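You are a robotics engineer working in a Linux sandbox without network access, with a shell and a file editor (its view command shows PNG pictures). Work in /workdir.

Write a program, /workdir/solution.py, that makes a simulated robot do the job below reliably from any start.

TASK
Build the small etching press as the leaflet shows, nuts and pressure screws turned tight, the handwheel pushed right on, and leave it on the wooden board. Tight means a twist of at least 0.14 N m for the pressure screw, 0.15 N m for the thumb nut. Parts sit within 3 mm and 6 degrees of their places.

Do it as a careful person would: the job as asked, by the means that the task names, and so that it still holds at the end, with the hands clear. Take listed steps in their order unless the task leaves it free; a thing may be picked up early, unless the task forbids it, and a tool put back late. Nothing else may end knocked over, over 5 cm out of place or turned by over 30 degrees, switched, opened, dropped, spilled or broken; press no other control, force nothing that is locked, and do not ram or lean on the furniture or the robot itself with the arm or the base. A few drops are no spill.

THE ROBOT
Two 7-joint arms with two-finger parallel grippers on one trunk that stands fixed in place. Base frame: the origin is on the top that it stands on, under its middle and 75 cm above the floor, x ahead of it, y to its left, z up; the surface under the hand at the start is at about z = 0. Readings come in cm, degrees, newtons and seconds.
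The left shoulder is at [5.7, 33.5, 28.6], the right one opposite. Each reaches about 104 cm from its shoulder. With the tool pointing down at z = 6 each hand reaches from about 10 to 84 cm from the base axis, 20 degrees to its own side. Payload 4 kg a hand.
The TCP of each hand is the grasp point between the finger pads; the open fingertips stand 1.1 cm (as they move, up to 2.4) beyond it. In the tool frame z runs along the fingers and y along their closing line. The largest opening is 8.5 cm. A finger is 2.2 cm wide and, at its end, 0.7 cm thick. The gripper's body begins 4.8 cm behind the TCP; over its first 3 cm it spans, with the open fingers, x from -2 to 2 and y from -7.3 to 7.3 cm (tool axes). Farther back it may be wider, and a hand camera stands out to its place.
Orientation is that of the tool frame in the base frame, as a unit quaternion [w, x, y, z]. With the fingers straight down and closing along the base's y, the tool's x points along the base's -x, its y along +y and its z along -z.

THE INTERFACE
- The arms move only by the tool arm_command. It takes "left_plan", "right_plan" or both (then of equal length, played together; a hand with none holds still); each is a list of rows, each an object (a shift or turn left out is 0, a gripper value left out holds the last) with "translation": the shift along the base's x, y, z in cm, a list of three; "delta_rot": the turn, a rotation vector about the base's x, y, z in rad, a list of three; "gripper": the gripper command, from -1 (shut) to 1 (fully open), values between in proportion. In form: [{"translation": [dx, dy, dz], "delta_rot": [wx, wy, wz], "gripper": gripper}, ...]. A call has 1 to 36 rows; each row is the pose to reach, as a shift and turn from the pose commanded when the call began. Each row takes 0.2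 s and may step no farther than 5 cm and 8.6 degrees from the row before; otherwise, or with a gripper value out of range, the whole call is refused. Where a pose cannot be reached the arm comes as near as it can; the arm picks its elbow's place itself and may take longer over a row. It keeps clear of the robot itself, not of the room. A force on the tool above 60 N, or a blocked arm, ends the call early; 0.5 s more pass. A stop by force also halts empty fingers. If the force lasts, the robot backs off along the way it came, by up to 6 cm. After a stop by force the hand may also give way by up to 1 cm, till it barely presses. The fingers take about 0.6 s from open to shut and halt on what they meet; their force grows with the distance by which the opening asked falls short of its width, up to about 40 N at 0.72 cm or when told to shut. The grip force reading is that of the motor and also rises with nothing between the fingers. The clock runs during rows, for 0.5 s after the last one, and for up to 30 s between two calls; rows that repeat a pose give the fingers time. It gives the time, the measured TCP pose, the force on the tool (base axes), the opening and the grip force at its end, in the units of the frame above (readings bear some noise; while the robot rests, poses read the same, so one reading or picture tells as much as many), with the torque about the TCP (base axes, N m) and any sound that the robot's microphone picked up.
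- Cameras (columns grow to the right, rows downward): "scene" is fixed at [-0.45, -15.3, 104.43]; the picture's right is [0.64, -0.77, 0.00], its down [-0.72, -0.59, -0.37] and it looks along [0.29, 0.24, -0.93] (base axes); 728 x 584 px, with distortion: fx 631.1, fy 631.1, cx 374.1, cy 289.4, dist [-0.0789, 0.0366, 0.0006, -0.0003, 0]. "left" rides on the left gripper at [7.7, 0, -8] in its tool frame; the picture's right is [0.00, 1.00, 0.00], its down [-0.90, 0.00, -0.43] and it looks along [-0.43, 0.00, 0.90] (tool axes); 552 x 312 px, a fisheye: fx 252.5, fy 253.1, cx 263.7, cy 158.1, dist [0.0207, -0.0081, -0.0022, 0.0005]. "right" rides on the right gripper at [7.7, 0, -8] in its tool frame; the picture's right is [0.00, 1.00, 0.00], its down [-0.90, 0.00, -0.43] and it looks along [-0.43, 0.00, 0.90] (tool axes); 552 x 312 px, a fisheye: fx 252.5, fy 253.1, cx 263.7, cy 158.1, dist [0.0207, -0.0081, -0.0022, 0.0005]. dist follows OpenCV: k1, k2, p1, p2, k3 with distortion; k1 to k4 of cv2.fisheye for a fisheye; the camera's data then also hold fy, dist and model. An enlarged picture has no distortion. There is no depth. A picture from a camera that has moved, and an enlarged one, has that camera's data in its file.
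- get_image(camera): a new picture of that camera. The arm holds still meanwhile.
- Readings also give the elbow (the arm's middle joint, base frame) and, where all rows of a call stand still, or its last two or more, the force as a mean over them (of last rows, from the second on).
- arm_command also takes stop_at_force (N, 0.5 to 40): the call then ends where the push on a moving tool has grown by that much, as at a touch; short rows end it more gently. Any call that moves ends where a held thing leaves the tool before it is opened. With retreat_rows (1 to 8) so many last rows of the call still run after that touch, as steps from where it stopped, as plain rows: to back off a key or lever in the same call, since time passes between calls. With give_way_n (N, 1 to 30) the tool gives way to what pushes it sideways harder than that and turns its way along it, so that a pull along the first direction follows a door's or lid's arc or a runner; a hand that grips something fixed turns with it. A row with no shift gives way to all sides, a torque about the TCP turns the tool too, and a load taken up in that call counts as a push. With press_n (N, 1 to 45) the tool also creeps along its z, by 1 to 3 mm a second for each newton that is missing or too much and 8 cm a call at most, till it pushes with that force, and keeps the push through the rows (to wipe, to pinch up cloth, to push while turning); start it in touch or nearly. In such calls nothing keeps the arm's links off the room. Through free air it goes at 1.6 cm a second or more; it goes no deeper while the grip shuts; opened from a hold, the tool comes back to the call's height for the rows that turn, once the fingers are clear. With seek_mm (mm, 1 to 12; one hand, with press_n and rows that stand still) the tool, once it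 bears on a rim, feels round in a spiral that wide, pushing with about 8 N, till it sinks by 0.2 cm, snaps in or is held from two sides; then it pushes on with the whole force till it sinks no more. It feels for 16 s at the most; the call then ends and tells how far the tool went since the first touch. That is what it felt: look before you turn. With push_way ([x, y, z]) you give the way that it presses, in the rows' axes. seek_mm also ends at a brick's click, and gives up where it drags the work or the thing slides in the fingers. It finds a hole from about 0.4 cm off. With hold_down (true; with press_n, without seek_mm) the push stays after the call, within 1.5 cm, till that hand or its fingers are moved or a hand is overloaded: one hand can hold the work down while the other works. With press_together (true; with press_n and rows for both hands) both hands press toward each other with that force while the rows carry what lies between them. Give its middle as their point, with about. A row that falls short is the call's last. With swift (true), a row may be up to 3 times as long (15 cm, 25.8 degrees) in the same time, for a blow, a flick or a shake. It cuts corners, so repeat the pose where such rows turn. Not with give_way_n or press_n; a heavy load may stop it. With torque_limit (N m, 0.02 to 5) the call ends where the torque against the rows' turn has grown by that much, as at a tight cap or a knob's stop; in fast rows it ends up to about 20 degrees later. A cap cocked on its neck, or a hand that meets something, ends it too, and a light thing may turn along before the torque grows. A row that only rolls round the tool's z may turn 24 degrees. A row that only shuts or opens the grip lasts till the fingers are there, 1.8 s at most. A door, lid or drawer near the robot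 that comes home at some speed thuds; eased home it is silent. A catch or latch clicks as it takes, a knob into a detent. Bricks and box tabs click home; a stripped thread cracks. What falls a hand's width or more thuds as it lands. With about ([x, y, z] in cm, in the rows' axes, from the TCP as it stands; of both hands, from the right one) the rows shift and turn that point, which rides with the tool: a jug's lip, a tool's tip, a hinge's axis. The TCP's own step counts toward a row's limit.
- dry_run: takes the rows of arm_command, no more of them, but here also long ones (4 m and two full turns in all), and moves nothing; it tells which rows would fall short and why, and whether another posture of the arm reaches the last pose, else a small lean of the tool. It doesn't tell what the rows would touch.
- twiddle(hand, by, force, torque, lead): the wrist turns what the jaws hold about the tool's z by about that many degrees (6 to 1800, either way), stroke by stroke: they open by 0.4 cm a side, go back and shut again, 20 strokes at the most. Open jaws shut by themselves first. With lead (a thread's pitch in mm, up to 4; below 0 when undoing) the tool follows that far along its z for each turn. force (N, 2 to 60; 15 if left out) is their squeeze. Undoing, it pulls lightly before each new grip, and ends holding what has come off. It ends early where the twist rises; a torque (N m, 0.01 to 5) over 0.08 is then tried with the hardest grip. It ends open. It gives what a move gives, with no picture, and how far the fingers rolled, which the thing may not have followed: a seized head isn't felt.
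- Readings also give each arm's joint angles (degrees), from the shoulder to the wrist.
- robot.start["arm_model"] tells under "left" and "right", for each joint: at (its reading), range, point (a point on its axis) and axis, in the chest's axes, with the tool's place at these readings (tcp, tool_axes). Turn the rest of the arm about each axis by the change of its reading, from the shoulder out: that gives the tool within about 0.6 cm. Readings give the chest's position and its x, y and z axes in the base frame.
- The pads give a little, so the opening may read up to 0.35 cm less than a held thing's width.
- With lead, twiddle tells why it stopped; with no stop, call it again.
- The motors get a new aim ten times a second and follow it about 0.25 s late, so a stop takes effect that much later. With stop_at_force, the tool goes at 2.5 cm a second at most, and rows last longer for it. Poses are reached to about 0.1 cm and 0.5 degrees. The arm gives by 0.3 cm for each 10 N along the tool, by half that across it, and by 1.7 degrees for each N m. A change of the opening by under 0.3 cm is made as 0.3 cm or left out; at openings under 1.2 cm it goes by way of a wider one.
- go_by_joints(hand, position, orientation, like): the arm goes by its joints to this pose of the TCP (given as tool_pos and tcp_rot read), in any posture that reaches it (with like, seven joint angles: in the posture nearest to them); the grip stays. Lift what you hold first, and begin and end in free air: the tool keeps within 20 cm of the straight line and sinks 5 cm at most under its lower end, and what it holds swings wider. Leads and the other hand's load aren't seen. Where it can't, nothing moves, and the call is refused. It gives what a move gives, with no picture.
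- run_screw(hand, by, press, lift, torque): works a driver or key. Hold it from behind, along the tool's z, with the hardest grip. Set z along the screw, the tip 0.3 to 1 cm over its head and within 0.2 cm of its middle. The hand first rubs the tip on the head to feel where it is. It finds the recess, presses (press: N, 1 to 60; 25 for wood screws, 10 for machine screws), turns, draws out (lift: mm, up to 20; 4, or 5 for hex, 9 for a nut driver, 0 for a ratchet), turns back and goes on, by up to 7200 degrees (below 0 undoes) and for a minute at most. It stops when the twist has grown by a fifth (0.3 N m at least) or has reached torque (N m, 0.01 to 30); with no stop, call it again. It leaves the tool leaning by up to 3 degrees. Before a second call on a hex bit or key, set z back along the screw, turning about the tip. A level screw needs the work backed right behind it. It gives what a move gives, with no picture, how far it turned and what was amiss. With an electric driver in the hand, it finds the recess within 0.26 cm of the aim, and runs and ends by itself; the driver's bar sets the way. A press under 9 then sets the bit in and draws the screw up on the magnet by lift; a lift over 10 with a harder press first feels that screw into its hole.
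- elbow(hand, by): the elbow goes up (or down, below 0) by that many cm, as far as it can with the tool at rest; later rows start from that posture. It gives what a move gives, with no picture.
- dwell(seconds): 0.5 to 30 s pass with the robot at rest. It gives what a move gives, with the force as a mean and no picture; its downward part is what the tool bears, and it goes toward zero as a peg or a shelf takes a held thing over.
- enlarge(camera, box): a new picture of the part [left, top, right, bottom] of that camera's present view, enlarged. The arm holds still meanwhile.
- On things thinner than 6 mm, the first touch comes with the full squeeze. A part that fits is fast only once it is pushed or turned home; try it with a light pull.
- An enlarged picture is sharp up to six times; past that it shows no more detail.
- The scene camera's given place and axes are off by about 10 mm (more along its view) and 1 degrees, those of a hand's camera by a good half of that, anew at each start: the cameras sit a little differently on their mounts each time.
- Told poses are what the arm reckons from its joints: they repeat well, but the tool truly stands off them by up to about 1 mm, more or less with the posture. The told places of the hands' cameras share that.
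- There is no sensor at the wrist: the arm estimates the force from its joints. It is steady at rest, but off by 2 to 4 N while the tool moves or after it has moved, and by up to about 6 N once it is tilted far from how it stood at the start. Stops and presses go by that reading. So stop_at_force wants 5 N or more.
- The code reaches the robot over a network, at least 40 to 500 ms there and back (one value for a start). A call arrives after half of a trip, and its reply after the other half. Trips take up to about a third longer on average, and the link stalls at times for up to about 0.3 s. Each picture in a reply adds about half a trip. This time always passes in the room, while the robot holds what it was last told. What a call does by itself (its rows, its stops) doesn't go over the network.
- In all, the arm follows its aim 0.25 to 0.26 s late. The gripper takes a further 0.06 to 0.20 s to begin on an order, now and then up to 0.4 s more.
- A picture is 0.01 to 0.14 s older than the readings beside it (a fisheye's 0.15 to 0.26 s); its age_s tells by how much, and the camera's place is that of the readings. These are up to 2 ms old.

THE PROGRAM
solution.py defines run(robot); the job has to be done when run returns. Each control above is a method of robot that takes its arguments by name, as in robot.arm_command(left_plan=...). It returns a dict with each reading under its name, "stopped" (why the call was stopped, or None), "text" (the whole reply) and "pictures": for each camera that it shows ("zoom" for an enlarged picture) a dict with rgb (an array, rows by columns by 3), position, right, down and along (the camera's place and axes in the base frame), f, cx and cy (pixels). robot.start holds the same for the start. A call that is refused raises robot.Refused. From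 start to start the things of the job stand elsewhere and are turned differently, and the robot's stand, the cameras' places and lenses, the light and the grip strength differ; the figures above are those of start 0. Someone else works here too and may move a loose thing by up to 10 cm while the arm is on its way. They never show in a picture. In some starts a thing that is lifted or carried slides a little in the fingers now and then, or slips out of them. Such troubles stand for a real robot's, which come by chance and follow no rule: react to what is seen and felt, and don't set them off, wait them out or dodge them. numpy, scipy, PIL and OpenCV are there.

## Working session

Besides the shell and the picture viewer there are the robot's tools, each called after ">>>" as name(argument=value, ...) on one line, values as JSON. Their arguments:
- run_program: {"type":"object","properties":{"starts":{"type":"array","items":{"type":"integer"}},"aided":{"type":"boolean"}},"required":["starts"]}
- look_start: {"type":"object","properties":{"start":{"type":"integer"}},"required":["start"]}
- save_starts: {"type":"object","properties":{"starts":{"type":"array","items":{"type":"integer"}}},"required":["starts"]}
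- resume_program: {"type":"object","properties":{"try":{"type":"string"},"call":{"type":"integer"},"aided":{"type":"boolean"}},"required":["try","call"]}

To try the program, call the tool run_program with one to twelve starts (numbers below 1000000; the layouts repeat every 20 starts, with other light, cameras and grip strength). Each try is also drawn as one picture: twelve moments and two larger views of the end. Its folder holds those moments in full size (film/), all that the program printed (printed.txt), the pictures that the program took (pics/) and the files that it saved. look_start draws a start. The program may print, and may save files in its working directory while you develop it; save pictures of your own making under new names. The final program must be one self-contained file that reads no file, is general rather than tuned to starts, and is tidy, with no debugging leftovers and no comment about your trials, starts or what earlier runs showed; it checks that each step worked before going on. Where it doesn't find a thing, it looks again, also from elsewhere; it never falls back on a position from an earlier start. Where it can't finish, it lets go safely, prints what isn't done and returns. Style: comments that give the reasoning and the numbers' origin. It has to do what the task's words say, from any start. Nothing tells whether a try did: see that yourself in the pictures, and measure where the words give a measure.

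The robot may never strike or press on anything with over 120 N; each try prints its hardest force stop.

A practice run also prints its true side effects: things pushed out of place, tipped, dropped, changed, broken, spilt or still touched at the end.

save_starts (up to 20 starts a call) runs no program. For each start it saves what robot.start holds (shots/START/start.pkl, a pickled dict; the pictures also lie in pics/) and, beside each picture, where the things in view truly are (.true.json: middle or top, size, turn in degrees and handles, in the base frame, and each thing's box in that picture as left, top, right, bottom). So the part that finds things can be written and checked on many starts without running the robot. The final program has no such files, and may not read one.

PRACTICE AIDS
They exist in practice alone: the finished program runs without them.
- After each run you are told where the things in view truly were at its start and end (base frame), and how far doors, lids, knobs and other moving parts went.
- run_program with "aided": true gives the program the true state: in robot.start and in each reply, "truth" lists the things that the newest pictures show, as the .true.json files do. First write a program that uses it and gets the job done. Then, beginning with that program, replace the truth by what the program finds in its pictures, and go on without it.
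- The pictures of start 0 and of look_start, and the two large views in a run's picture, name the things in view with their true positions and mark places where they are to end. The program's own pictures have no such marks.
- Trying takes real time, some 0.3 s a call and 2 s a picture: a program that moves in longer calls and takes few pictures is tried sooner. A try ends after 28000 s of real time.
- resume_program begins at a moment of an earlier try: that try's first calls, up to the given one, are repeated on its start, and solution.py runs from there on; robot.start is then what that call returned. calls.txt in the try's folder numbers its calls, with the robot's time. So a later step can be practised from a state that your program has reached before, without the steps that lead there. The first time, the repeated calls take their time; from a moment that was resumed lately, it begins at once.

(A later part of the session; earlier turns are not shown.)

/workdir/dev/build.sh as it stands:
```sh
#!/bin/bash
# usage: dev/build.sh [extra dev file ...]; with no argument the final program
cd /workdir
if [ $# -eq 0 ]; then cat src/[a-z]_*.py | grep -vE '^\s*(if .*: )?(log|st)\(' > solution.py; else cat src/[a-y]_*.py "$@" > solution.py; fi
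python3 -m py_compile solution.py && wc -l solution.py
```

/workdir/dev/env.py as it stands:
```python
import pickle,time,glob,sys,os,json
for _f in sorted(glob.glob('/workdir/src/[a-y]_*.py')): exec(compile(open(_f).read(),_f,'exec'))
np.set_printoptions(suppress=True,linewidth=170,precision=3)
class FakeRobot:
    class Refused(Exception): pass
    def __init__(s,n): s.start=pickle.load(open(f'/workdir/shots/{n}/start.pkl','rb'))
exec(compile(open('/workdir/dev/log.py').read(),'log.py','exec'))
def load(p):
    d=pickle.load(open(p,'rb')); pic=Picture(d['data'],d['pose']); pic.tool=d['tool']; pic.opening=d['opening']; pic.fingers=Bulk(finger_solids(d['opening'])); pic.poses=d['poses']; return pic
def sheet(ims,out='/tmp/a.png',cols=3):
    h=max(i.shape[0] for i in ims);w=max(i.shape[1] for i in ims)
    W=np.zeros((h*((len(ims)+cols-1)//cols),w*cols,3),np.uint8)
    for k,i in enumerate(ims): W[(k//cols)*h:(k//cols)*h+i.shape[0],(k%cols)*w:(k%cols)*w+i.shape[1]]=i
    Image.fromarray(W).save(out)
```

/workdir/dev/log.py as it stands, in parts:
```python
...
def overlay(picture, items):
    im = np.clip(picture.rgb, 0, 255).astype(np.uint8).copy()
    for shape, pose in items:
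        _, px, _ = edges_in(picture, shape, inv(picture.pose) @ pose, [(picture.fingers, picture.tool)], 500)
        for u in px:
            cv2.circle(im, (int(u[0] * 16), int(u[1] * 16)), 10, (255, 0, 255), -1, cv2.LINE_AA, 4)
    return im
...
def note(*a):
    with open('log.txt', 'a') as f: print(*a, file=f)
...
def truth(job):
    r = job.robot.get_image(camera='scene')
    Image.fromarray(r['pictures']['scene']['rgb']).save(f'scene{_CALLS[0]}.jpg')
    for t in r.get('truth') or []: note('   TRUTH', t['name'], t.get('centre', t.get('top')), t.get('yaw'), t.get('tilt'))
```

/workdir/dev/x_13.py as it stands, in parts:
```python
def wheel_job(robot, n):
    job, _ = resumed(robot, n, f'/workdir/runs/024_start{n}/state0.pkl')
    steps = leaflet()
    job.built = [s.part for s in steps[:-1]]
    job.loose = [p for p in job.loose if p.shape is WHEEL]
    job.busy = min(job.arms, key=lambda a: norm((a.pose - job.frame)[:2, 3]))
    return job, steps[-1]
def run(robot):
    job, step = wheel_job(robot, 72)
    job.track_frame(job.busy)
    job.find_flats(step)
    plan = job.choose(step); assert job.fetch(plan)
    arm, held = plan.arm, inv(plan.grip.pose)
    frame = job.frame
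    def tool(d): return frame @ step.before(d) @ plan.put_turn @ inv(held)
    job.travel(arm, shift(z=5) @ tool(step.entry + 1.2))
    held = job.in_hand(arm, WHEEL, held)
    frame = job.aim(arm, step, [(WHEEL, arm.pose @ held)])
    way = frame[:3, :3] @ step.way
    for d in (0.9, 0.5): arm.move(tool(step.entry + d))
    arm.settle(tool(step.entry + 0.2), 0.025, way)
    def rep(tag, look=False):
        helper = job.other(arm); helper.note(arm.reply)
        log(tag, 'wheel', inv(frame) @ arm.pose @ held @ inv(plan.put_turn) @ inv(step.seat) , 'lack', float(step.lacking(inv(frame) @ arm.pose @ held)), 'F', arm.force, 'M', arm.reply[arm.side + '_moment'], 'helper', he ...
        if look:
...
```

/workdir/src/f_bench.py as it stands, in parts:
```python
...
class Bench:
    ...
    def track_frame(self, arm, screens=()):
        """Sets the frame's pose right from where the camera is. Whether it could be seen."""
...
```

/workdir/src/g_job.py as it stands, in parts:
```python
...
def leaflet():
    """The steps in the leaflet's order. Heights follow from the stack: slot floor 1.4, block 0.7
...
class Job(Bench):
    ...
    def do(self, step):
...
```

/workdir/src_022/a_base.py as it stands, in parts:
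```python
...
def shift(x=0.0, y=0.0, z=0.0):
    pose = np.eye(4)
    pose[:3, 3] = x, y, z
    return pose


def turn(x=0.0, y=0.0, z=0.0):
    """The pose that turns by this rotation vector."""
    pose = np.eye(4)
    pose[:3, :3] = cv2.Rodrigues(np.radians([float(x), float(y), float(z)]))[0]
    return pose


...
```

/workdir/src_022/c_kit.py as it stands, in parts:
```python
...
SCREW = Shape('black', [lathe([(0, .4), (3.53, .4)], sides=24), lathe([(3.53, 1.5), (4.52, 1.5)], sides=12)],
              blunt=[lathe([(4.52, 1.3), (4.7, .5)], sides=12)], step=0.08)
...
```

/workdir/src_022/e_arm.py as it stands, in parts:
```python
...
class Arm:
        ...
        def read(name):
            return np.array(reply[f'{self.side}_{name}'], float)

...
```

View /tmp/a.png

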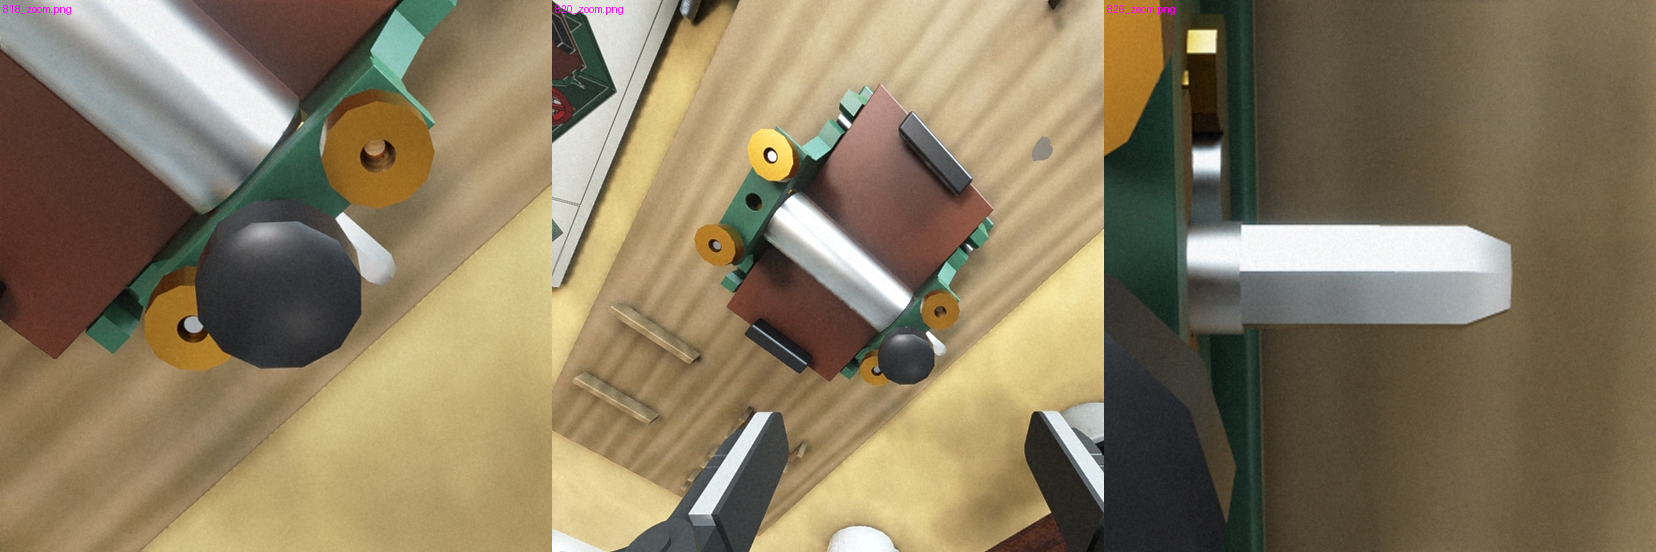

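```bash
cd /workdir && python3 - <<'E'
s=open('/workdir/dev/x_13.py').read()
open('/workdir/dev/x_15.py','w').write(s[:s.index('def run')]+'''def run(robot):
    job, _ = wheel_job(robot, 72)
    steps = leaflet(); step = steps[15]
    job.built = [s.part for s in steps[:15] + steps[16:17]]
    job.track_frame(job.busy)
    try: job.do(step)
    except Exception as e:
        import traceback; note(traceback.format_exc())
    truth(job)
''')
E
dev/build.sh dev/log.py dev/x_15.py
```

```text
1852 solution.py
```

>>> resume_program(try="022_start72", call=756, aided=true)

```text
start 72: the program ran to its end; ended at 3260 s after 266 calls; force stops 0; side effects: none; picture: runs/027_start72/film.png
truly, at the start (base frame, cm): small press frame middle [31.8, 1.1, 5.8], turned -90.0 degrees; wooden board top [32.8, 1.1, 0.0], turned -90.0 degrees; bearing block middle [22.8, 15.6, 1.7], turned -90.0 degrees; bearing block middle [22.8, -13.4, 1.7], turned 90.0 degrees; guide roller middle [26.8, 30.1, 2.4], turned -90.0 degrees; bearing block middle [29.8, 15.6, 1.7], turned -90.0 degrees; bearing block middle [29.8, -13.4, 1.7], turned 90.0 degrees; guide roller middle [26.8, 35.1, 2.4], turned -90.0 degrees; lower roller middle [26.8, 23.1, 3.0], turned -90.0 degrees; upper roller middle [27.6, -20.9, 3.4], turned -90.0 degrees; press bed middle [41.3, 24.6, 3.2], turned -90.0 degrees; handwheel middle [23.8, -30.9, 4.9], turned -90.0 degrees; press bridge middle [45.0, -17.3, 2.0], turned -90.0 degrees; press bridge middle [45.0, -28.5, 2.0], turned -90.0 degrees; pressure screw middle [31.8, -27.9, 3.3], turned -90.0 degrees; thumb nut middle [40.0, -14.4, 1.6], turned -90.0 degrees
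truly, at the end (base frame, cm): small press frame middle [31.8, 1.1, 5.8], turned -90.0 degrees; wooden board top [32.8, 1.1, 0.0], turned -90.0 degrees; bearing block middle [37.4, 1.1, 3.1], turned -90.0 degrees; bearing block middle [26.4, 1.1, 7.7], turned 90.0 degrees; guide roller middle [31.8, -5.2, 4.1], turned -90.0 degrees; bearing block middle [26.3, 1.1, 3.1], turned -90.0 degrees; bearing block middle [37.4, 1.1, 7.7], turned 90.0 degrees; lower roller middle [31.9, 1.1, 3.5], turned -90.0 degrees; upper roller middle [30.7, 1.1, 7.3], turned -90.0 degrees; press bed middle [31.8, 1.0, 6.0], turned -90.0 degrees; handwheel middle [23.8, -30.9, 4.9], turned -90.0 degrees; press bridge middle [37.4, 1.0, 9.1], turned -90.0 degrees; press bridge middle [26.4, 1.1, 9.1], turned -91.0 degrees; pressure screw middle [49.5, -5.2, 1.1], turned 178.0 degrees; thumb nut middle [37.3, -1.6, 10.1], turned -95.0 degrees; thumb nut middle [26.3, -1.6, 10.6], turned 16.0 degrees
```

```bash
cd /workdir; grep -vE "joints|TRUTH [^p]" runs/027_start72/log.txt | cut -c1-230
```

```text
[2|2201s] frame [31.852  1.074  0.905] [-0.   -0.   -0.12] 0.936
[6|2206s] frame [31.841  1.065  0.897] [-0.01 -0.01 -0.07] 0.876
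[7|2206s] measure [37.391  1.086  8.683] [0.18 0.21 7.56] 0.266 [5.551 0.027 7.785] [0.19 0.22 7.63] -> v001_measure
[11|2213s] frame [31.846  1.087  0.897] [-0.01 -0.   -0.14] 0.867
[12|2213s] measure [37.313  1.043  8.69 ] [ 0.23  0.41 14.03] 0.292 [ 5.468 -0.031  7.792] [ 0.24  0.42 14.17] -> v002_measure
[17|2222s] frame [31.818  1.122  0.894] [ 0.   -0.   -0.19] 0.861
[18|2222s] measure [37.323  1.084  8.616] [ 0.07  0.12 14.81] 0.207 [ 5.506 -0.02   7.722] [ 0.07  0.13 15.  ] -> v003_measure
[23|2230s] frame [31.851  1.076  0.9  ] [ 0.02 -0.01 -0.25] 0.868
[24|2230s] measure [37.347  0.987  8.636] [-2.04 -0.71  1.99] 0.236 [ 5.497 -0.062  7.735] [-2.05 -0.71  2.24] -> v004_measure
[30|2251s] survey -> v005_survey
[32|2254s] survey -> v006_survey
[34|2256s] survey -> v007_survey
[39|2272s] survey -> v008_survey
[39|2272s] search pressure screw 0 [49.798 -2.869  0.38 ] [ 71.68 -16.11   4.05]
[42|2308s] survey -> v009_survey
[45|2314s] survey -> v010_survey
[47|2317s] survey -> v011_survey
[51|2330s] survey -> v012_survey
[51|2330s] search pressure screw 0 [49.848 -2.839  0.381] [ 71.71 -15.96   4.24]
[55|2368s] survey -> v013_survey
[58|2373s] survey -> v014_survey
[60|2376s] survey -> v015_survey
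[64|2390s] survey -> v016_survey
[64|2390s] search pressure screw 0 [50.197 -2.901  0.384] [ 71.03 -18.84   0.25]
[68|2427s] survey -> v017_survey
[71|2432s] survey -> v018_survey
[73|2435s] survey -> v019_survey
[78|2450s] survey -> v020_survey
[78|2450s] search pressure screw 0 [49.868 -2.868  0.381] [ 71.63 -16.29   3.79]
[81|2486s] survey -> v021_survey
[84|2491s] survey -> v022_survey
[86|2493s] survey -> v023_survey
[91|2508s] survey -> v024_survey
[91|2508s] search pressure screw 0 [20.683  2.985  2.348] [  10.07 -110.17 -103.8 ]
[91|2508s] plan pressure screw 2.139 right [18.964  6.597  4.327] [ -0.    -0.   -64.55] 0.000 DETOUR [43.779 -9.788  1.287] [-29.98 -72.37 -63.86]
[95|2547s] gone -> v025_gone
[100|2564s] survey -> v026_survey
[103|2568s] survey -> v027_survey
[105|2571s] survey -> v028_survey
[110|2586s] survey -> v029_survey
[110|2586s] search pressure screw 0 [49.81  -2.838  0.382] [ 71.68 -16.13   4.02]
[114|2624s] survey -> v030_survey
[117|2629s] survey -> v031_survey
[119|2632s] survey -> v032_survey
[124|2648s] survey -> v033_survey
[124|2648s] search pressure screw 0 [49.876 -2.847  0.381] [ 71.66 -16.15   4.  ]
[127|2684s] survey -> v034_survey
[130|2689s] survey -> v035_survey
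[132|2692s] survey -> v036_survey
[137|2707s] survey -> v037_survey
[137|2707s] search pressure screw 0 [50.073 -2.927  0.382] [ 71.23 -17.95   1.5 ]
[141|2745s] survey -> v038_survey
[144|2750s] survey -> v039_survey
[146|2753s] survey -> v040_survey
[150|2766s] survey -> v041_survey
[150|2766s] search pressure screw 0 [49.805 -2.837  0.38 ] [ 71.68 -16.08   4.07]
[154|2804s] survey -> v042_survey
[157|2809s] survey -> v043_survey
[159|2812s] survey -> v044_survey
[163|2825s] survey -> v045_survey
[163|2825s] search pressure screw 0 [49.859 -2.875  0.381] [ 71.66 -16.18   3.96]
[168|2867s] survey -> v046_survey
[171|2872s] survey -> v047_survey
[173|2874s] survey -> v048_survey
[178|2890s] survey -> v049_survey
[178|2890s] search pressure screw 0 [21.155  3.331  2.349] [  19.72 -105.42  -96.73]
[178|2890s] plan pressure screw 1.958 right [18.793  6.559  4.329] [  0.     0.01 -53.81] 0.000 DETOUR [43.779 -9.788  1.287] [-29.98 -72.37 -63.86]
[182|2930s] gone -> v050_gone
[188|2948s] survey -> v051_survey
[191|2953s] survey -> v052_survey
[193|2956s] survey -> v053_survey
[198|2971s] survey -> v054_survey
[198|2971s] search pressure screw 0 [20.513  2.983  2.349] [  10.37 -110.03 -103.6 ]
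[198|2971s] plan pressure screw 3.415 right [18.774  6.585  4.328] [ -0.     0.   115.77] 0.000 DETOUR [43.779 -9.788  1.287] [-29.98 -72.37 -63.86]
[201|3006s] gone -> v055_gone
[207|3024s] survey -> v056_survey
[210|3029s] survey -> v057_survey
[212|3031s] survey -> v058_survey
[217|3047s] survey -> v059_survey
[217|3047s] search pressure screw 0 [49.925 -2.873 -0.324] [ 69.29 -19.5    9.08]
[221|3085s] survey -> v060_survey
[224|3090s] survey -> v061_survey
[226|3093s] survey -> v062_survey
[231|3108s] survey -> v063_survey
[231|3108s] search pressure screw 0 [21.274  3.339  2.349] [  21.04 -104.71  -95.69]
[231|3108s] plan pressure screw 1.978 right [18.826  6.503  4.329] [  0.     0.   -52.27] 0.000 DETOUR [43.779 -9.788  1.287] [-29.98 -72.37 -63.86]
[235|3147s] gone -> v064_gone
[241|3166s] survey -> v065_survey
[244|3171s] survey -> v066_survey
[246|3174s] survey -> v067_survey
[251|3189s] survey -> v068_survey
[251|3189s] search pressure screw 0 [49.774 -2.872  0.38 ] [ 71.67 -16.06   4.1 ]
[255|3227s] survey -> v069_survey
[258|3232s] survey -> v070_survey
[260|3235s] survey -> v071_survey
[265|3250s] survey -> v072_survey
[265|3250s] search pressure screw 0 [50.182 -2.954  0.385] [ 71.05 -18.73   0.4 ]
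Traceback (most recent call last):
  File "solution.py", line 1849, in run
    try: job.do(step)
         ~~~~~~^^^^^^
  File "solution.py", line 1717, in do
    raise GiveUp(f'a {step.kind.name} could not be put in')
<run_path>.GiveUp: a pressure screw could not be put in

   TRUTH press bed [31.8, 1.0, 6.0] -90.0 0
   TRUTH press bridge [37.4, 1.0, 9.1] -90.0 0
   TRUTH press bridge [26.4, 1.1, 9.1] -91.0 0
   TRUTH pressure screw [49.5, -5.2, 1.1] 178.0 72
   TRUTH pressure screw [26.4, 1.1, 10.9] -90.0 0
```

```bash
cd /workdir && python3 - <<'E'
exec(open('/workdir/dev/env.py').read())
d='runs/027_start72/'
ims=[]
for f,pose in (('v022_survey',shift(20.683,2.985,2.348)@turn(10.07,-110.17,-103.8)),('v023_survey',shift(20.683,2.985,2.348)@turn(10.07,-110.17,-103.8)),('v023_survey',shift(49.8,-2.84,.38)@turn(71.68,-16.1,4)),('v025_gone',shift(20.683,2.985,2.348)@turn(10.07,-110.17,-103.8))):
    p=load(d+f+'.pkl'); ims.append(overlay(p,[(SCREW,pose)]))
sheet(ims,'/tmp/a.png',4)
E
```

```text
(no output)
```

View /tmp/a.png

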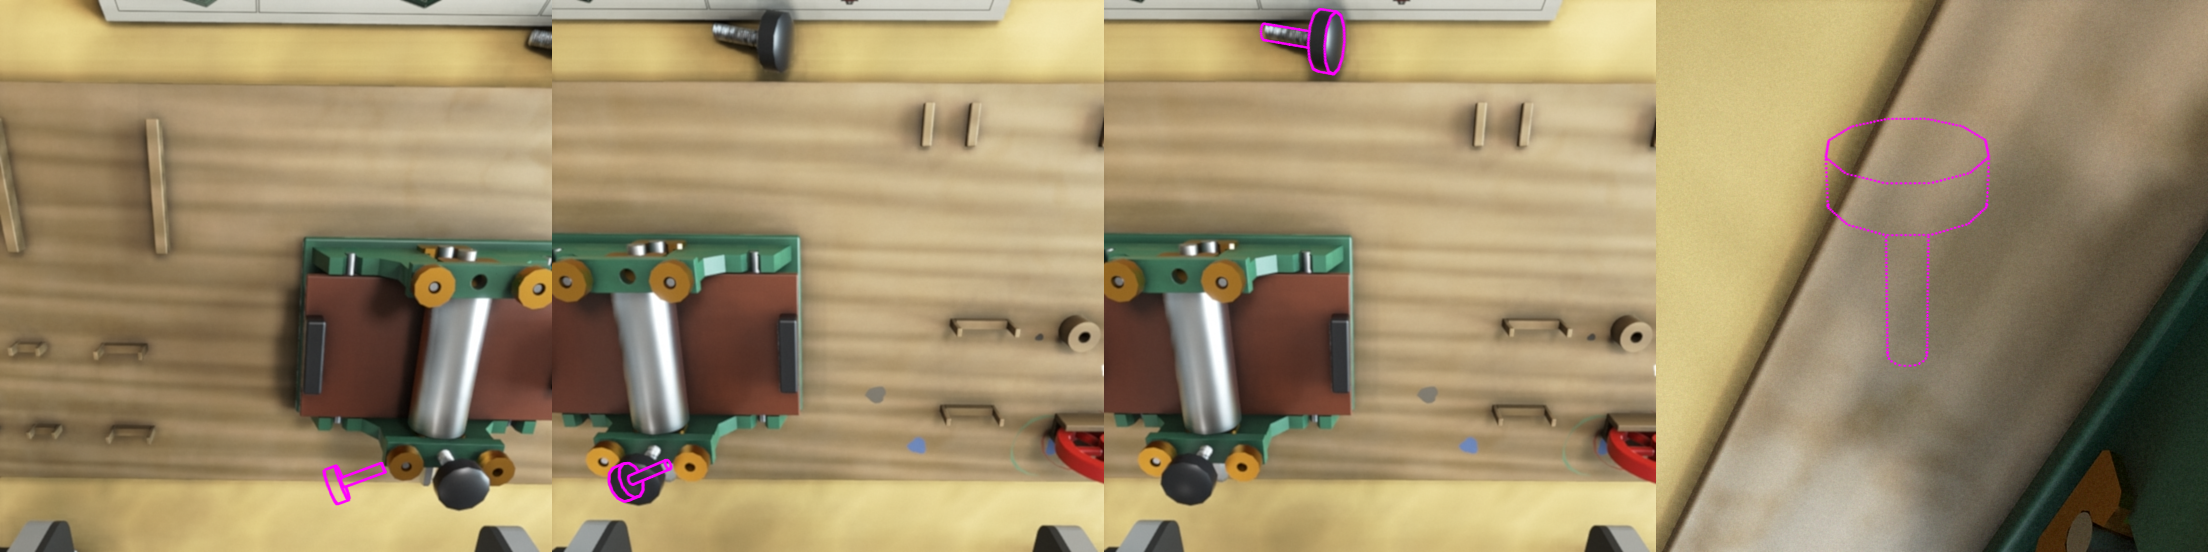

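```bash
cd /workdir && ls && ls src dev && wc -l src/* && cat dev/build.sh
```

```text
__pycache__
dev
pics
runs
shots
solution.py
src
src_014
src_016
src_020
src_022
start0
dev:
b_shape_old.py
build.sh
dimfit.py
env.py
final_022.py
fit2.py
fit_frame.py
fit_frame2.py
fit_off.py
fit_parts.py
fit_parts2.py
fit_parts3.py
lg.sh
log.py
mont.py
rough.py
step.sh
sub.py
sum.py
t_cal.py
t_cal2.py
t_detour.py
t_held.py
t_hex.py
t_ident.py
t_plan.py
t_survey.py
t_wall.py
t_wheel.py
util.py
x_1.py
x_10.py
x_11.py
x_12.py
x_13.py
x_14.py
x_15.py
x_2.py
x_3.py
x_4.py
x_5.py
x_6.py
x_7.py
x_8.py
x_9.py
x_lib.py
x_survey.py

src:
a_base.py
b_shape.py
c_kit.py
d_vision.py
e_arm.py
e_kinds.py
f_bench.py
g_job.py
z_run.py
   82 src/a_base.py
  106 src/b_shape.py
   81 src/c_kit.py
  169 src/d_vision.py
  189 src/e_arm.py
  101 src/e_kinds.py
  384 src/f_bench.py
  628 src/g_job.py
   11 src/z_run.py
 1751 total
#!/bin/bash
# usage: dev/build.sh [extra dev file ...]; with no argument the final program
cd /workdir
if [ $# -eq 0 ]; then cat src/[a-z]_*.py | grep -vE '^\s*(if .*: )?(log|st)\(' > solution.py; else cat src/[a-y]_*.py "$@" > solution.py; fi
python3 -m py_compile solution.py && wc -l solution.py
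```

```bash
cd /workdir && cat src/f_bench.py
```

```text
# ----------------------------------------------------------------------------------------------
# The bench: where the frame, the board and the loose parts are, and how the hands get about
# ----------------------------------------------------------------------------------------------

TRAVEL = 21.0  # the TCP's height on the way: the press stands 13.2 high, the wheel hangs 5 below


class GiveUp(Exception):
    """The job can't go on."""


def fit(shape, picture, pose, spread, reach, screens=(), pivot=None):
    """The pose that suits the picture best, and the share of the edges that match then.

    spread is how far it may shift along and turn about the axes of pivot (else its own), and
    reach how many cm its edges may be off.
    """
    pivot = pose if pivot is None else pivot
    to_camera, from_pivot = inv(picture.pose), inv(pivot) @ pose
    reach = reach * picture.focal / norm(apply(to_camera, pivot[:3, 3]))
    by, match = adjust(shape, picture, lambda x: to_camera @ nudged(pivot, x) @ from_pivot, spread,
                       min(reach, 30), [(picture.fingers, picture.tool), *screens])
    # Squared up, since rounding errors would triple each time a result is fitted again.
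    pose = nudged(pivot, by) @ from_pivot
    return pose_from(pose[:3, 3], pose[:3, :3].T), match


def best_of(fits):
    return max(fits, key=lambda found: found[1], default=(None, 0.0))


def padded(shape, pose, margin):
    return apply(pose, shape.bounds + margin * np.sign(shape.bounds - shape.bounds.mean(axis=0)))


def green_patches(picture):
    """The middles of the largest green patches, in pixels."""
    mask = cv2.morphologyEx(np.uint8(tinted(picture.image, 'green')), cv2.MORPH_OPEN, np.ones((5, 5)))
    _, _, stats, middles = cv2.connectedComponentsWithStats(mask)
    return middles[1:][np.argsort(-stats[1:, cv2.CC_STAT_AREA])[:3]]


class Bench:
    def __init__(self, robot):
        self.robot = robot
        self.arms = [Arm(robot, 'left'), Arm(robot, 'right')]
        self.frame = self.board = self.busy = None
        self.loose = []  # parts, with their poses in the base frame
        self.built = []  # parts, with their poses in the frame
        self.holders = []  # the kind that each is for, and its pose
        self.phantoms = []  # places where a close look did not bear out a find

    def other(self, arm):
        return self.arms[arm is self.arms[0]]

    @staticmethod
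    def upright(arm, x, y, z, wrist=0.0):
        """The pose there with the fingers down and the last joint at about this angle."""
        heading = math.degrees(math.atan2(y - arm.shoulder[1], x - arm.shoulder[0]))
        return tool_pose(x, y, z, heading + 180 + wrist)

    def parking(self, arm):
        """High, and swung out to its own side, where the other arm never comes."""
        x, y = arm.shoulder[:2] + (14, 29 * np.sign(arm.shoulder[1]))
        return self.upright(arm, x, y, 32)

    def swing(self, arm, goal, opening=None):
        """To a pose in free air, in a straight line, winding the last joint the way it can go."""
        joints = None if goal is None else arm.solve(goal)
        if joints is None:
            raise Mishap('a pose is out of reach')
        spin = ((joints - arm.joints) * arm.axes[:, 2])[::2].sum()
        if arm.move(goal, opening, 4.0, spin + wrap(turn_of(goal @ inv(arm.pose))[2] - spin)):
            raise Mishap('the way is blocked')
        # The robot shares each turn among its joints. Left so, the elbow wanders round by and by
        # till a joint is at its end.
        if arm.off(goal) > 1 or abs(arm.joints - joints).max() > 20:
            if arm.off(goal) > 1 or abs(arm.joints - joints).max() > 70: log('joints', arm.side, goal @ inv(DOWN), arm.joints, joints.round(), arm.off(goal))
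            if not arm.go_by_joints(goal, joints):
                arm.note(self.robot.elbow(hand=arm.side, by=20))
                arm.move(goal)

    def wake(self):
        for arm in self.arms:
            arm.move(shift(z=max(0, 32 - arm.pose[2, 3])) @ arm.pose, WIDEST)
            if not arm.go_by_joints(self.parking(arm), arm.solve(self.parking(arm))):
                self.park(arm)

    def frame_in(self, picture, near, half, yaws):
        """The frame as one picture shows it. A raw camera may be off by 1 cm and 1 degree."""
        stances = [shift(z=BOARD + z) @ turn(z=yaw) for yaw in yaws for z in range(-2, 3)]
        guesses = scan(picture, FRAME, stances, near, half, 0.15, keep=2)
        return best_of(fit(FRAME, picture, guess, [1, 1, 1, 2, 2, 2], 0.7) for _, guess in guesses)

    def find_frame(self, arm):
        """A first, rough place of the frame: the big green thing."""
        side = np.sign(arm.shoulder[1])
        for x, y in ((32, 5), (32, -20), (34, 20)):
            self.swing(arm, tool_pose(x, y * side, 32))
            wide = arm.look(box((x - 18, x + 18), (y * side - 40, y * side + 40), (0, 5)))
            for pixel in green_patches(wide):
                near = wide.on_level(pixel, 4)
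                picture = arm.look(box((-12, 12), (-12, 12), (-3, 6)) + near)
                pose, match = self.frame_in(picture, near, 3.5, range(-90, 90, 5))
                if match > 0.55:
                    self.frame = shift(*pose[:2, 3], BOARD) @ turn(z=yaw_of(pose))
                    return
        raise GiveUp('the frame is not to be seen')

    def calibrate(self, arm):
        """The camera's true seat on the hand is the one with which the frame, seen from all
        round, always stands level at one place on the board. Whether that seat was found."""
        pictures = []
        for wrist, aside in itertools.product((120, 0, -120), (-7, 7)):
            # Views from off the middle tell a turned camera from a turned frame.
            self.swing(arm, self.upright(arm, *self.frame[:2, 3], 22, wrist) @ shift(-2, aside))
            pictures.append(arm.look(apply(self.frame, box((-8.5, 8.5), (-11, 11), (0, 10)))))
        return self.reconcile(arm, pictures)

    def reconcile(self, arm, pictures):
        def misfit(x):
            # A single view gives the frame's middle to about 0.03 cm and its turn to 0.12 degrees;
            # the camera sits within about 1 cm and 1 degree of where it is said to.
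            back = inv(shift(x[6], x[7], BOARD + 5) @ turn(z=x[8]))
            errors = [back @ nudged(camera, x) @ seen @ shift(z=5) for camera, seen in views]
            return np.concatenate([x[:6]] + [np.r_[e[:3, 3] / 0.03, turn_of(e) / 0.12] for e in errors])

        yaws = yaw_of(self.frame) + np.arange(-6, 7, 3)
        finds = [self.frame_in(picture, self.frame[:2, 3], 4.5, yaws) for picture in pictures]
        # The views that fit at once bring the camera so near its seat that the others fit too.
        for _ in range(3):
            views = [(picture.pose, inv(picture.pose) @ pose)
                     for picture, (pose, match) in zip(pictures, finds) if match > 0.7]
            log('cal', np.array([match for _, match in finds]))
            if len(views) < 2:
                return False
            best = least_squares(misfit, np.r_[np.zeros(6), self.frame[:2, 3], yaw_of(self.frame)],
                                 loss='soft_l1', f_scale=2)
            arm.mount = nudged(arm.mount, best.x)
            self.frame = shift(*best.x[6:8], BOARD) @ turn(z=best.x[8])
            log('calib', arm.side, best.x, np.sqrt(np.mean(best.fun ** 2)))
            if len(views) == len(pictures):
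                break
            for picture in pictures:
                picture.pose = picture.tool @ arm.mount
            finds = [fit(FRAME, picture, self.frame, [.3, .3, .3, 1, 1, 1], 0.5) for picture in pictures]
        return len(views) >= 5 and np.sqrt(np.mean(best.fun ** 2)) < 3

    def track_frame(self, arm, screens=()):
        """Sets the frame's pose right from where the camera is. Whether it could be seen."""
        picture = arm.look(padded(FRAME, self.frame, 1))

        def fitted(guess, reach):
            hiding = [(part.shape, guess @ part.pose) for part in self.built] + list(screens)
            return fit(FRAME, picture, guess, [.3, .3, .03, .1, .1, .5], reach, hiding)

        pose, match = fitted(self.frame, 0.25)
        for half, turned in ((3, 12), (12, 60)):
            if match > (0.7 if half < 5 else 0.55):
                break
            if half > 5:
                # It isn't where it was: someone may have moved it.
                picture = arm.look(padded(FRAME, self.frame, half))
            stances = [shift(z=BOARD) @ turn(z=yaw_of(self.frame) + yaw) for yaw in range(-turned, turned + 1, 3)]
            guesses = scan(picture, FRAME, stances, self.frame[:2, 3], half, 0.14)
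            pose, match = best_of([(pose, match)] + [fitted(guess, 0.4) for _, guess in guesses])
        log('frame', *[picture] * (match < 0.7), FRAME, pose, match)
        if match > 0.55:
            self.frame = pose
        return match > 0.55

    def find_board(self, arm):
        stances = [shift(z=BOARD) @ turn(z=yaw_of(self.frame) + yaw) for yaw in range(-20, 21)]
        for height, yaw in ((34, 180), (40, 160), (28, 200)):
            self.swing(arm, self.raised(arm, tool_pose(*self.frame[:2, 3], 0, yaw), height))
            picture = arm.look(apply(self.frame, box((-18, 18), (-44, 44), (0, 0))))
            pose, match = best_of(fit(PLANK, picture, guess, [1, 1, .01, .01, .01, 1], 1)
                                  for _, guess in scan(picture, PLANK, stances, self.frame[:2, 3], 10, 0.3))
            log('board', picture, PLANK, pose, match)
            if match > 0.6:
                self.board = pose
                return
        raise GiveUp('the board is not to be seen')

    # Finding the loose parts

    def things(self, but=None):
        """The frame and the parts, as shapes with their poses."""
        return ([(FRAME, self.frame)] + [(p.shape, self.frame @ p.pose) for p in self.built if p is not but]
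                + [(p.shape, p.pose) for p in self.loose if p is not but])

    def obstacles(self, but=None):
        return self.things(but) + [(kind.holder, pose) for kind, pose in self.holders]

    def level(self, point):
        """The height of the board or the table under this point."""
        on_board = PLANK.distance(apply(inv(self.board), [[*point[:2], BOARD / 2]]))[0] < 0
        return BOARD if on_board else 0.0

    def floor(self, point):
        """The height on which a part would lie there: between the cheeks, the base or the bed."""
        x, y, _ = abs(apply(inv(self.frame), point))
        if x > 5 or y > 9:
            return self.level(point)
        return BOARD + (4.6 if any(part.shape is BED for part in self.built) else 0.8)

    def rests(self, kind, near, half):
        """How a part may lie in a square. The holders are known after the first look round."""
        if not self.holders:
            return kind.stowed
        offs = [abs(pose[:2, 3] - near[:2]).max() for each, pose in self.holders if each is kind]
        in_holder = kind.holder and (len(offs) < kind.count or min(offs) < half)
        return kind.stowed * bool(in_holder) + kind.rests

    def taken(self, shape, pose, but=None):
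        """Whether a known thing fills a good part of that place."""
        def within(inner, inner_pose, outer, outer_pose, margin):
            return (norm((inner_pose - outer_pose)[:3, 3]) < 20 and
                    (outer.distance(apply(inv(outer_pose) @ inner_pose, inner.inner)) < margin).mean() > 0.1)

        return (any(within(shape, pose, *thing, 0.1) for thing in self.things(but))
                or any(within(kind.holder, at, shape, pose, -0.05) for kind, at in self.holders))

    def identify(self, kind, picture, near, half, but=None):
        """The pose of a part of this kind near a point (or None), and how well it fits. Of its
        rests, that one wins which explains the most edge: a plainer outline often fits a richer one."""
        cell = max(norm(picture.pose[:3, 3] - near) / 300, kind.shape.radius / 45)
        others = [(shape, pose) for shape, pose in self.things(but)
                  if norm(pose[:3, 3] - near) < shape.radius + kind.shape.radius + 4]
        finds = []
        for number, rest in enumerate(self.rests(kind, near, half)):
            stances = kind.stances(rest, self.floor(near), cell)
            for score, guess in scan(picture, kind.shape, stances, near, half, cell, keep=2):
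                pivot = shift(*apply(guess, kind.shape.bounds.mean(axis=0)))
                pose, match = fit(kind.shape, picture, guess, [.3, .3, .03, .3, .3, 5], 3 * cell, others, pivot)
                likely = 1.1 if number == 0 else 1
                if 0.3 < match < 0.65 and self.holders:
                    # A part that has fallen may lean on a holder.
                    tipped = fit(kind.shape, picture, pose, [.5, .5, .4, 12, 12, 8], 0.6, others, pivot)
                    if tipped[1] > max(0.75, match + 0.15):
                        (pose, match), likely = tipped, 0.8
                shown = len(kind.shape.seen_from(apply(inv(pose), picture.pose[:3, 3])))
                if match > 0.45 and match + score > 1.2 and not self.taken(kind.shape, pose, but):
                    finds.append(((pose, match + score), (match + score - 1) * shown * likely))
        return best_of(finds)[0] or (None, 0.0)

    def missing(self, kind):
        return kind.count - sum(part.kind is kind for part in self.built + self.loose)

    def overview(self, x, y, yaw):
        """A picture of 32 by 32 cm round this point of the board, and the middles of six tiles of
        11 cm in it: within one of those a part looks about the same."""
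        middle = self.board @ shift(x, y)
        above = shift(*middle[:2, 3], 30) @ turn(z=yaw_of(middle) + yaw) @ DOWN @ shift(3)
        arm = min(self.arms, key=lambda arm: norm(above[:2, 3] - arm.shoulder[:2]) + 15 * (arm is not self.busy))
        self.travel(arm, self.raised(arm, above, 0), WIDEST)
        picture = arm.look(apply(middle, box((-16, 16), (-16, 16), (0, 1))))
        log('survey', picture)
        return [(picture, tile) for tile in apply(middle, box((-11, 0, 11), (-5.5, 5.5), (0,)))]

    def search(self, kind, tiles):
        """Adds what is missing of this kind to the loose parts, as far as the tiles show it."""
        cell, guesses, spots = max(0.12, kind.shape.radius / 35), [], []
        for picture, tile in tiles:
            for level, rest in itertools.product({self.level(tile), self.floor(tile)}, self.rests(kind, tile, 6)):
                guesses += [(score, pose[:3, 3], picture) for score, pose
                            in scan(picture, kind.shape, kind.stances(rest, level, cell), tile, 6, cell)
                            if score > 0.55 and not any(norm(pose[:2, 3] - spot[:2]) < 1.5 for spot in self.phantoms)
                            and not self.taken(kind.shape, pose)]
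        for _, near, picture in sorted(guesses, key=lambda guess: -guess[0]):
            if not any(other is picture and norm(near - spot) < 2 for other, spot in spots):
                spots.append((picture, near))
        finds = [self.identify(kind, picture, near, 2) for picture, near in spots[:3 * self.missing(kind) + 6]]
        for pose, merit in sorted(finds, key=lambda found: -found[1]):
            if self.missing(kind) and merit and not self.taken(kind.shape, pose):
                self.loose.append(Part(kind, pose))
        log('search', kind.name, self.missing(kind), *[p.pose for p in self.loose if p.kind is kind])

    def survey(self, *kinds):
        """Looks afresh for the loose parts of these kinds till all are found: on the board, there
        again from the other side, and on the table round it."""
        self.loose, along = [part for part in self.loose if part.kind not in kinds], (33, 11, -11, -33)
        for spots in ([(0, y, 180) for y in along], [(0, y, 0) for y in along[::-1]],
                      [(20, 33, 180), (0, 55, 180), *[(-22, y, 180) for y in along], (0, -55, 180), (20, -33, 180)]):
            tiles = [tile for spot in spots for tile in self.overview(*spot)]
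            for kind in filter(self.missing, kinds):
                self.search(kind, tiles)
            if not any(map(self.missing, kinds)):
                return
        self.phantoms = []

    # Getting about

    def room(self, arm, tool, opening, things):
        """The least gap between the hand and these things, the table, the board and the robot."""
        hand = hand_shape(round(opening, 1))
        spots = apply(tool, np.vstack([hand.points, hand.corners]))
        # The leaflet, 43 cm wide, stands 17.7 behind the board's middle and leans back by 30 degrees.
        over_board, heights = apply(inv(self.board), spots), spots[:, 2]
        behind = np.maximum(17.5 + heights / 2 - over_board[:, 0], abs(over_board[:, 1]) - 23 - heights / 2)
        # The robot keeps a hand 7 cm from an arm's foot and 9.5 from its shoulder and the trunk.
        posts = [np.hypot(*(spots[:, :2] - each.shoulder[:2]).T)
                 - np.where((heights > 20) & (each is not arm), 9.5, 7) for each in self.arms]
        posts.append(np.hypot(*spots[:, :2].T) - 9.5)
        # With the hand leaning far, the forearm comes down beside the wrist and wants room too.
        gaps = [heights.min(), PLANK.distance(over_board).min(), behind.min(),
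                np.min(posts) - max(0, lean_of(tool) - 20) / 10]
        for shape, pose in things:
            if norm(pose[:3, 3] - tool[:3, 3]) < shape.radius + 14:
                gaps.append(shape.distance(apply(inv(pose), spots)).min())
                gaps.append(hand.distance(apply(inv(tool) @ pose, shape.points[::7])).min())
        return min(gaps)

    def raised(self, arm, pose, by):
        """The pose so much higher, and as far toward the frame as it takes to be in reach."""
        pose = shift(z=by) @ pose
        way = (self.frame[:2, 3] - pose[:2, 3]) / (norm(self.frame[:2, 3] - pose[:2, 3]) + 1e-9)
        for step in np.arange(0, 25, 1.5):
            moved = shift(*way * step) @ pose
            if arm.solve(moved) is not None and (
                    self.board is None or self.room(arm, moved, WIDEST, []) > 0):
                return moved
        return None

    def aloft(self, arm, pose):
        return self.raised(arm, pose, max(0, TRAVEL - pose[2, 3]))

    def rise(self, arm):
        if arm.pose[2, 3] < TRAVEL - 0.5:
            goal = self.aloft(arm, arm.pose)
            if arm.move(shift(z=TRAVEL - arm.pose[2, 3]) @ arm.pose if goal is None else goal):
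                raise Mishap('the way up is blocked')

    def park(self, arm):
        self.rise(arm)
        self.swing(arm, self.parking(arm), WIDEST)

    def reach(self, arm, goal, opening=None):
        """Up, across and down to a pose."""
        if goal is None:
            raise Mishap('a place is out of reach')
        self.rise(arm)
        self.swing(arm, self.aloft(arm, goal), opening)
        if goal[2, 3] < TRAVEL and arm.move(goal):
            raise Mishap('the way down is blocked')

    def travel(self, arm, goal, opening=None):
        """The same, with the other arm parked."""
        if self.busy not in (None, arm):
            self.park(self.busy)
        self.busy = arm
        self.reach(arm, goal, opening)

    def view(self, arm, shape, pose, but=None, earlier=()):
        """Brings the camera above a shape, on the side from which the most of it shows, and well
        away from the earlier camera poses."""
        middle = apply(pose, shape.bounds.mean(axis=0))

        def merit(tool):
            eye = (tool @ arm.mount)[:3, 3]
            points = apply(pose, shape.points[shape.seen_from(apply(inv(pose), eye), 60)])
            hidden = [other.hides(apply(inv(at), points), apply(inv(at), eye)) for other, at in self.things(but)
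                      if norm(at[:3, 3] - middle) < 15]
            return (-np.any(hidden, axis=0).mean() - norm(turn_of(tool @ inv(arm.pose))) / 1800
                    - norm(tool[:2, 3] - middle[:2]) / 30 - sum(norm(eye - pose[:3, 3]) < 5 for pose in earlier))

        # At 17 the fingertips clear the finished press by 2.7 cm.
        tools = [self.raised(arm, tool_pose(*middle[:2], 17, yaw) @ shift(-3), 0) for yaw in range(0, 360, 45)]
        self.travel(arm, max((tool for tool in tools if tool is not None), key=merit, default=None), WIDEST)

    def strain(self, arm, tool, openings, things, least):
        """How ill a pose suits the arm: by lean, by joints near their ends and by lack of room.
        None if it can't be taken, or leaves less room than least."""
        lean = lean_of(tool)
        joints = arm.solve(tool) if lean < MOST_LEAN else None
        if joints is None or arm.solve(shift(z=3) @ tool) is None:
            return None
        room = min(self.room(arm, tool, opening, things) for opening in openings)
        if room < least or self.aloft(arm, tool) is None:
            return None
        return (lean / 10 + max(0, abs(joints[3] - 90) - 40) / 12 + max(0, abs(joints[6]) - 120) / 30
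                + 3 * max(0, 0.6 - room))
```

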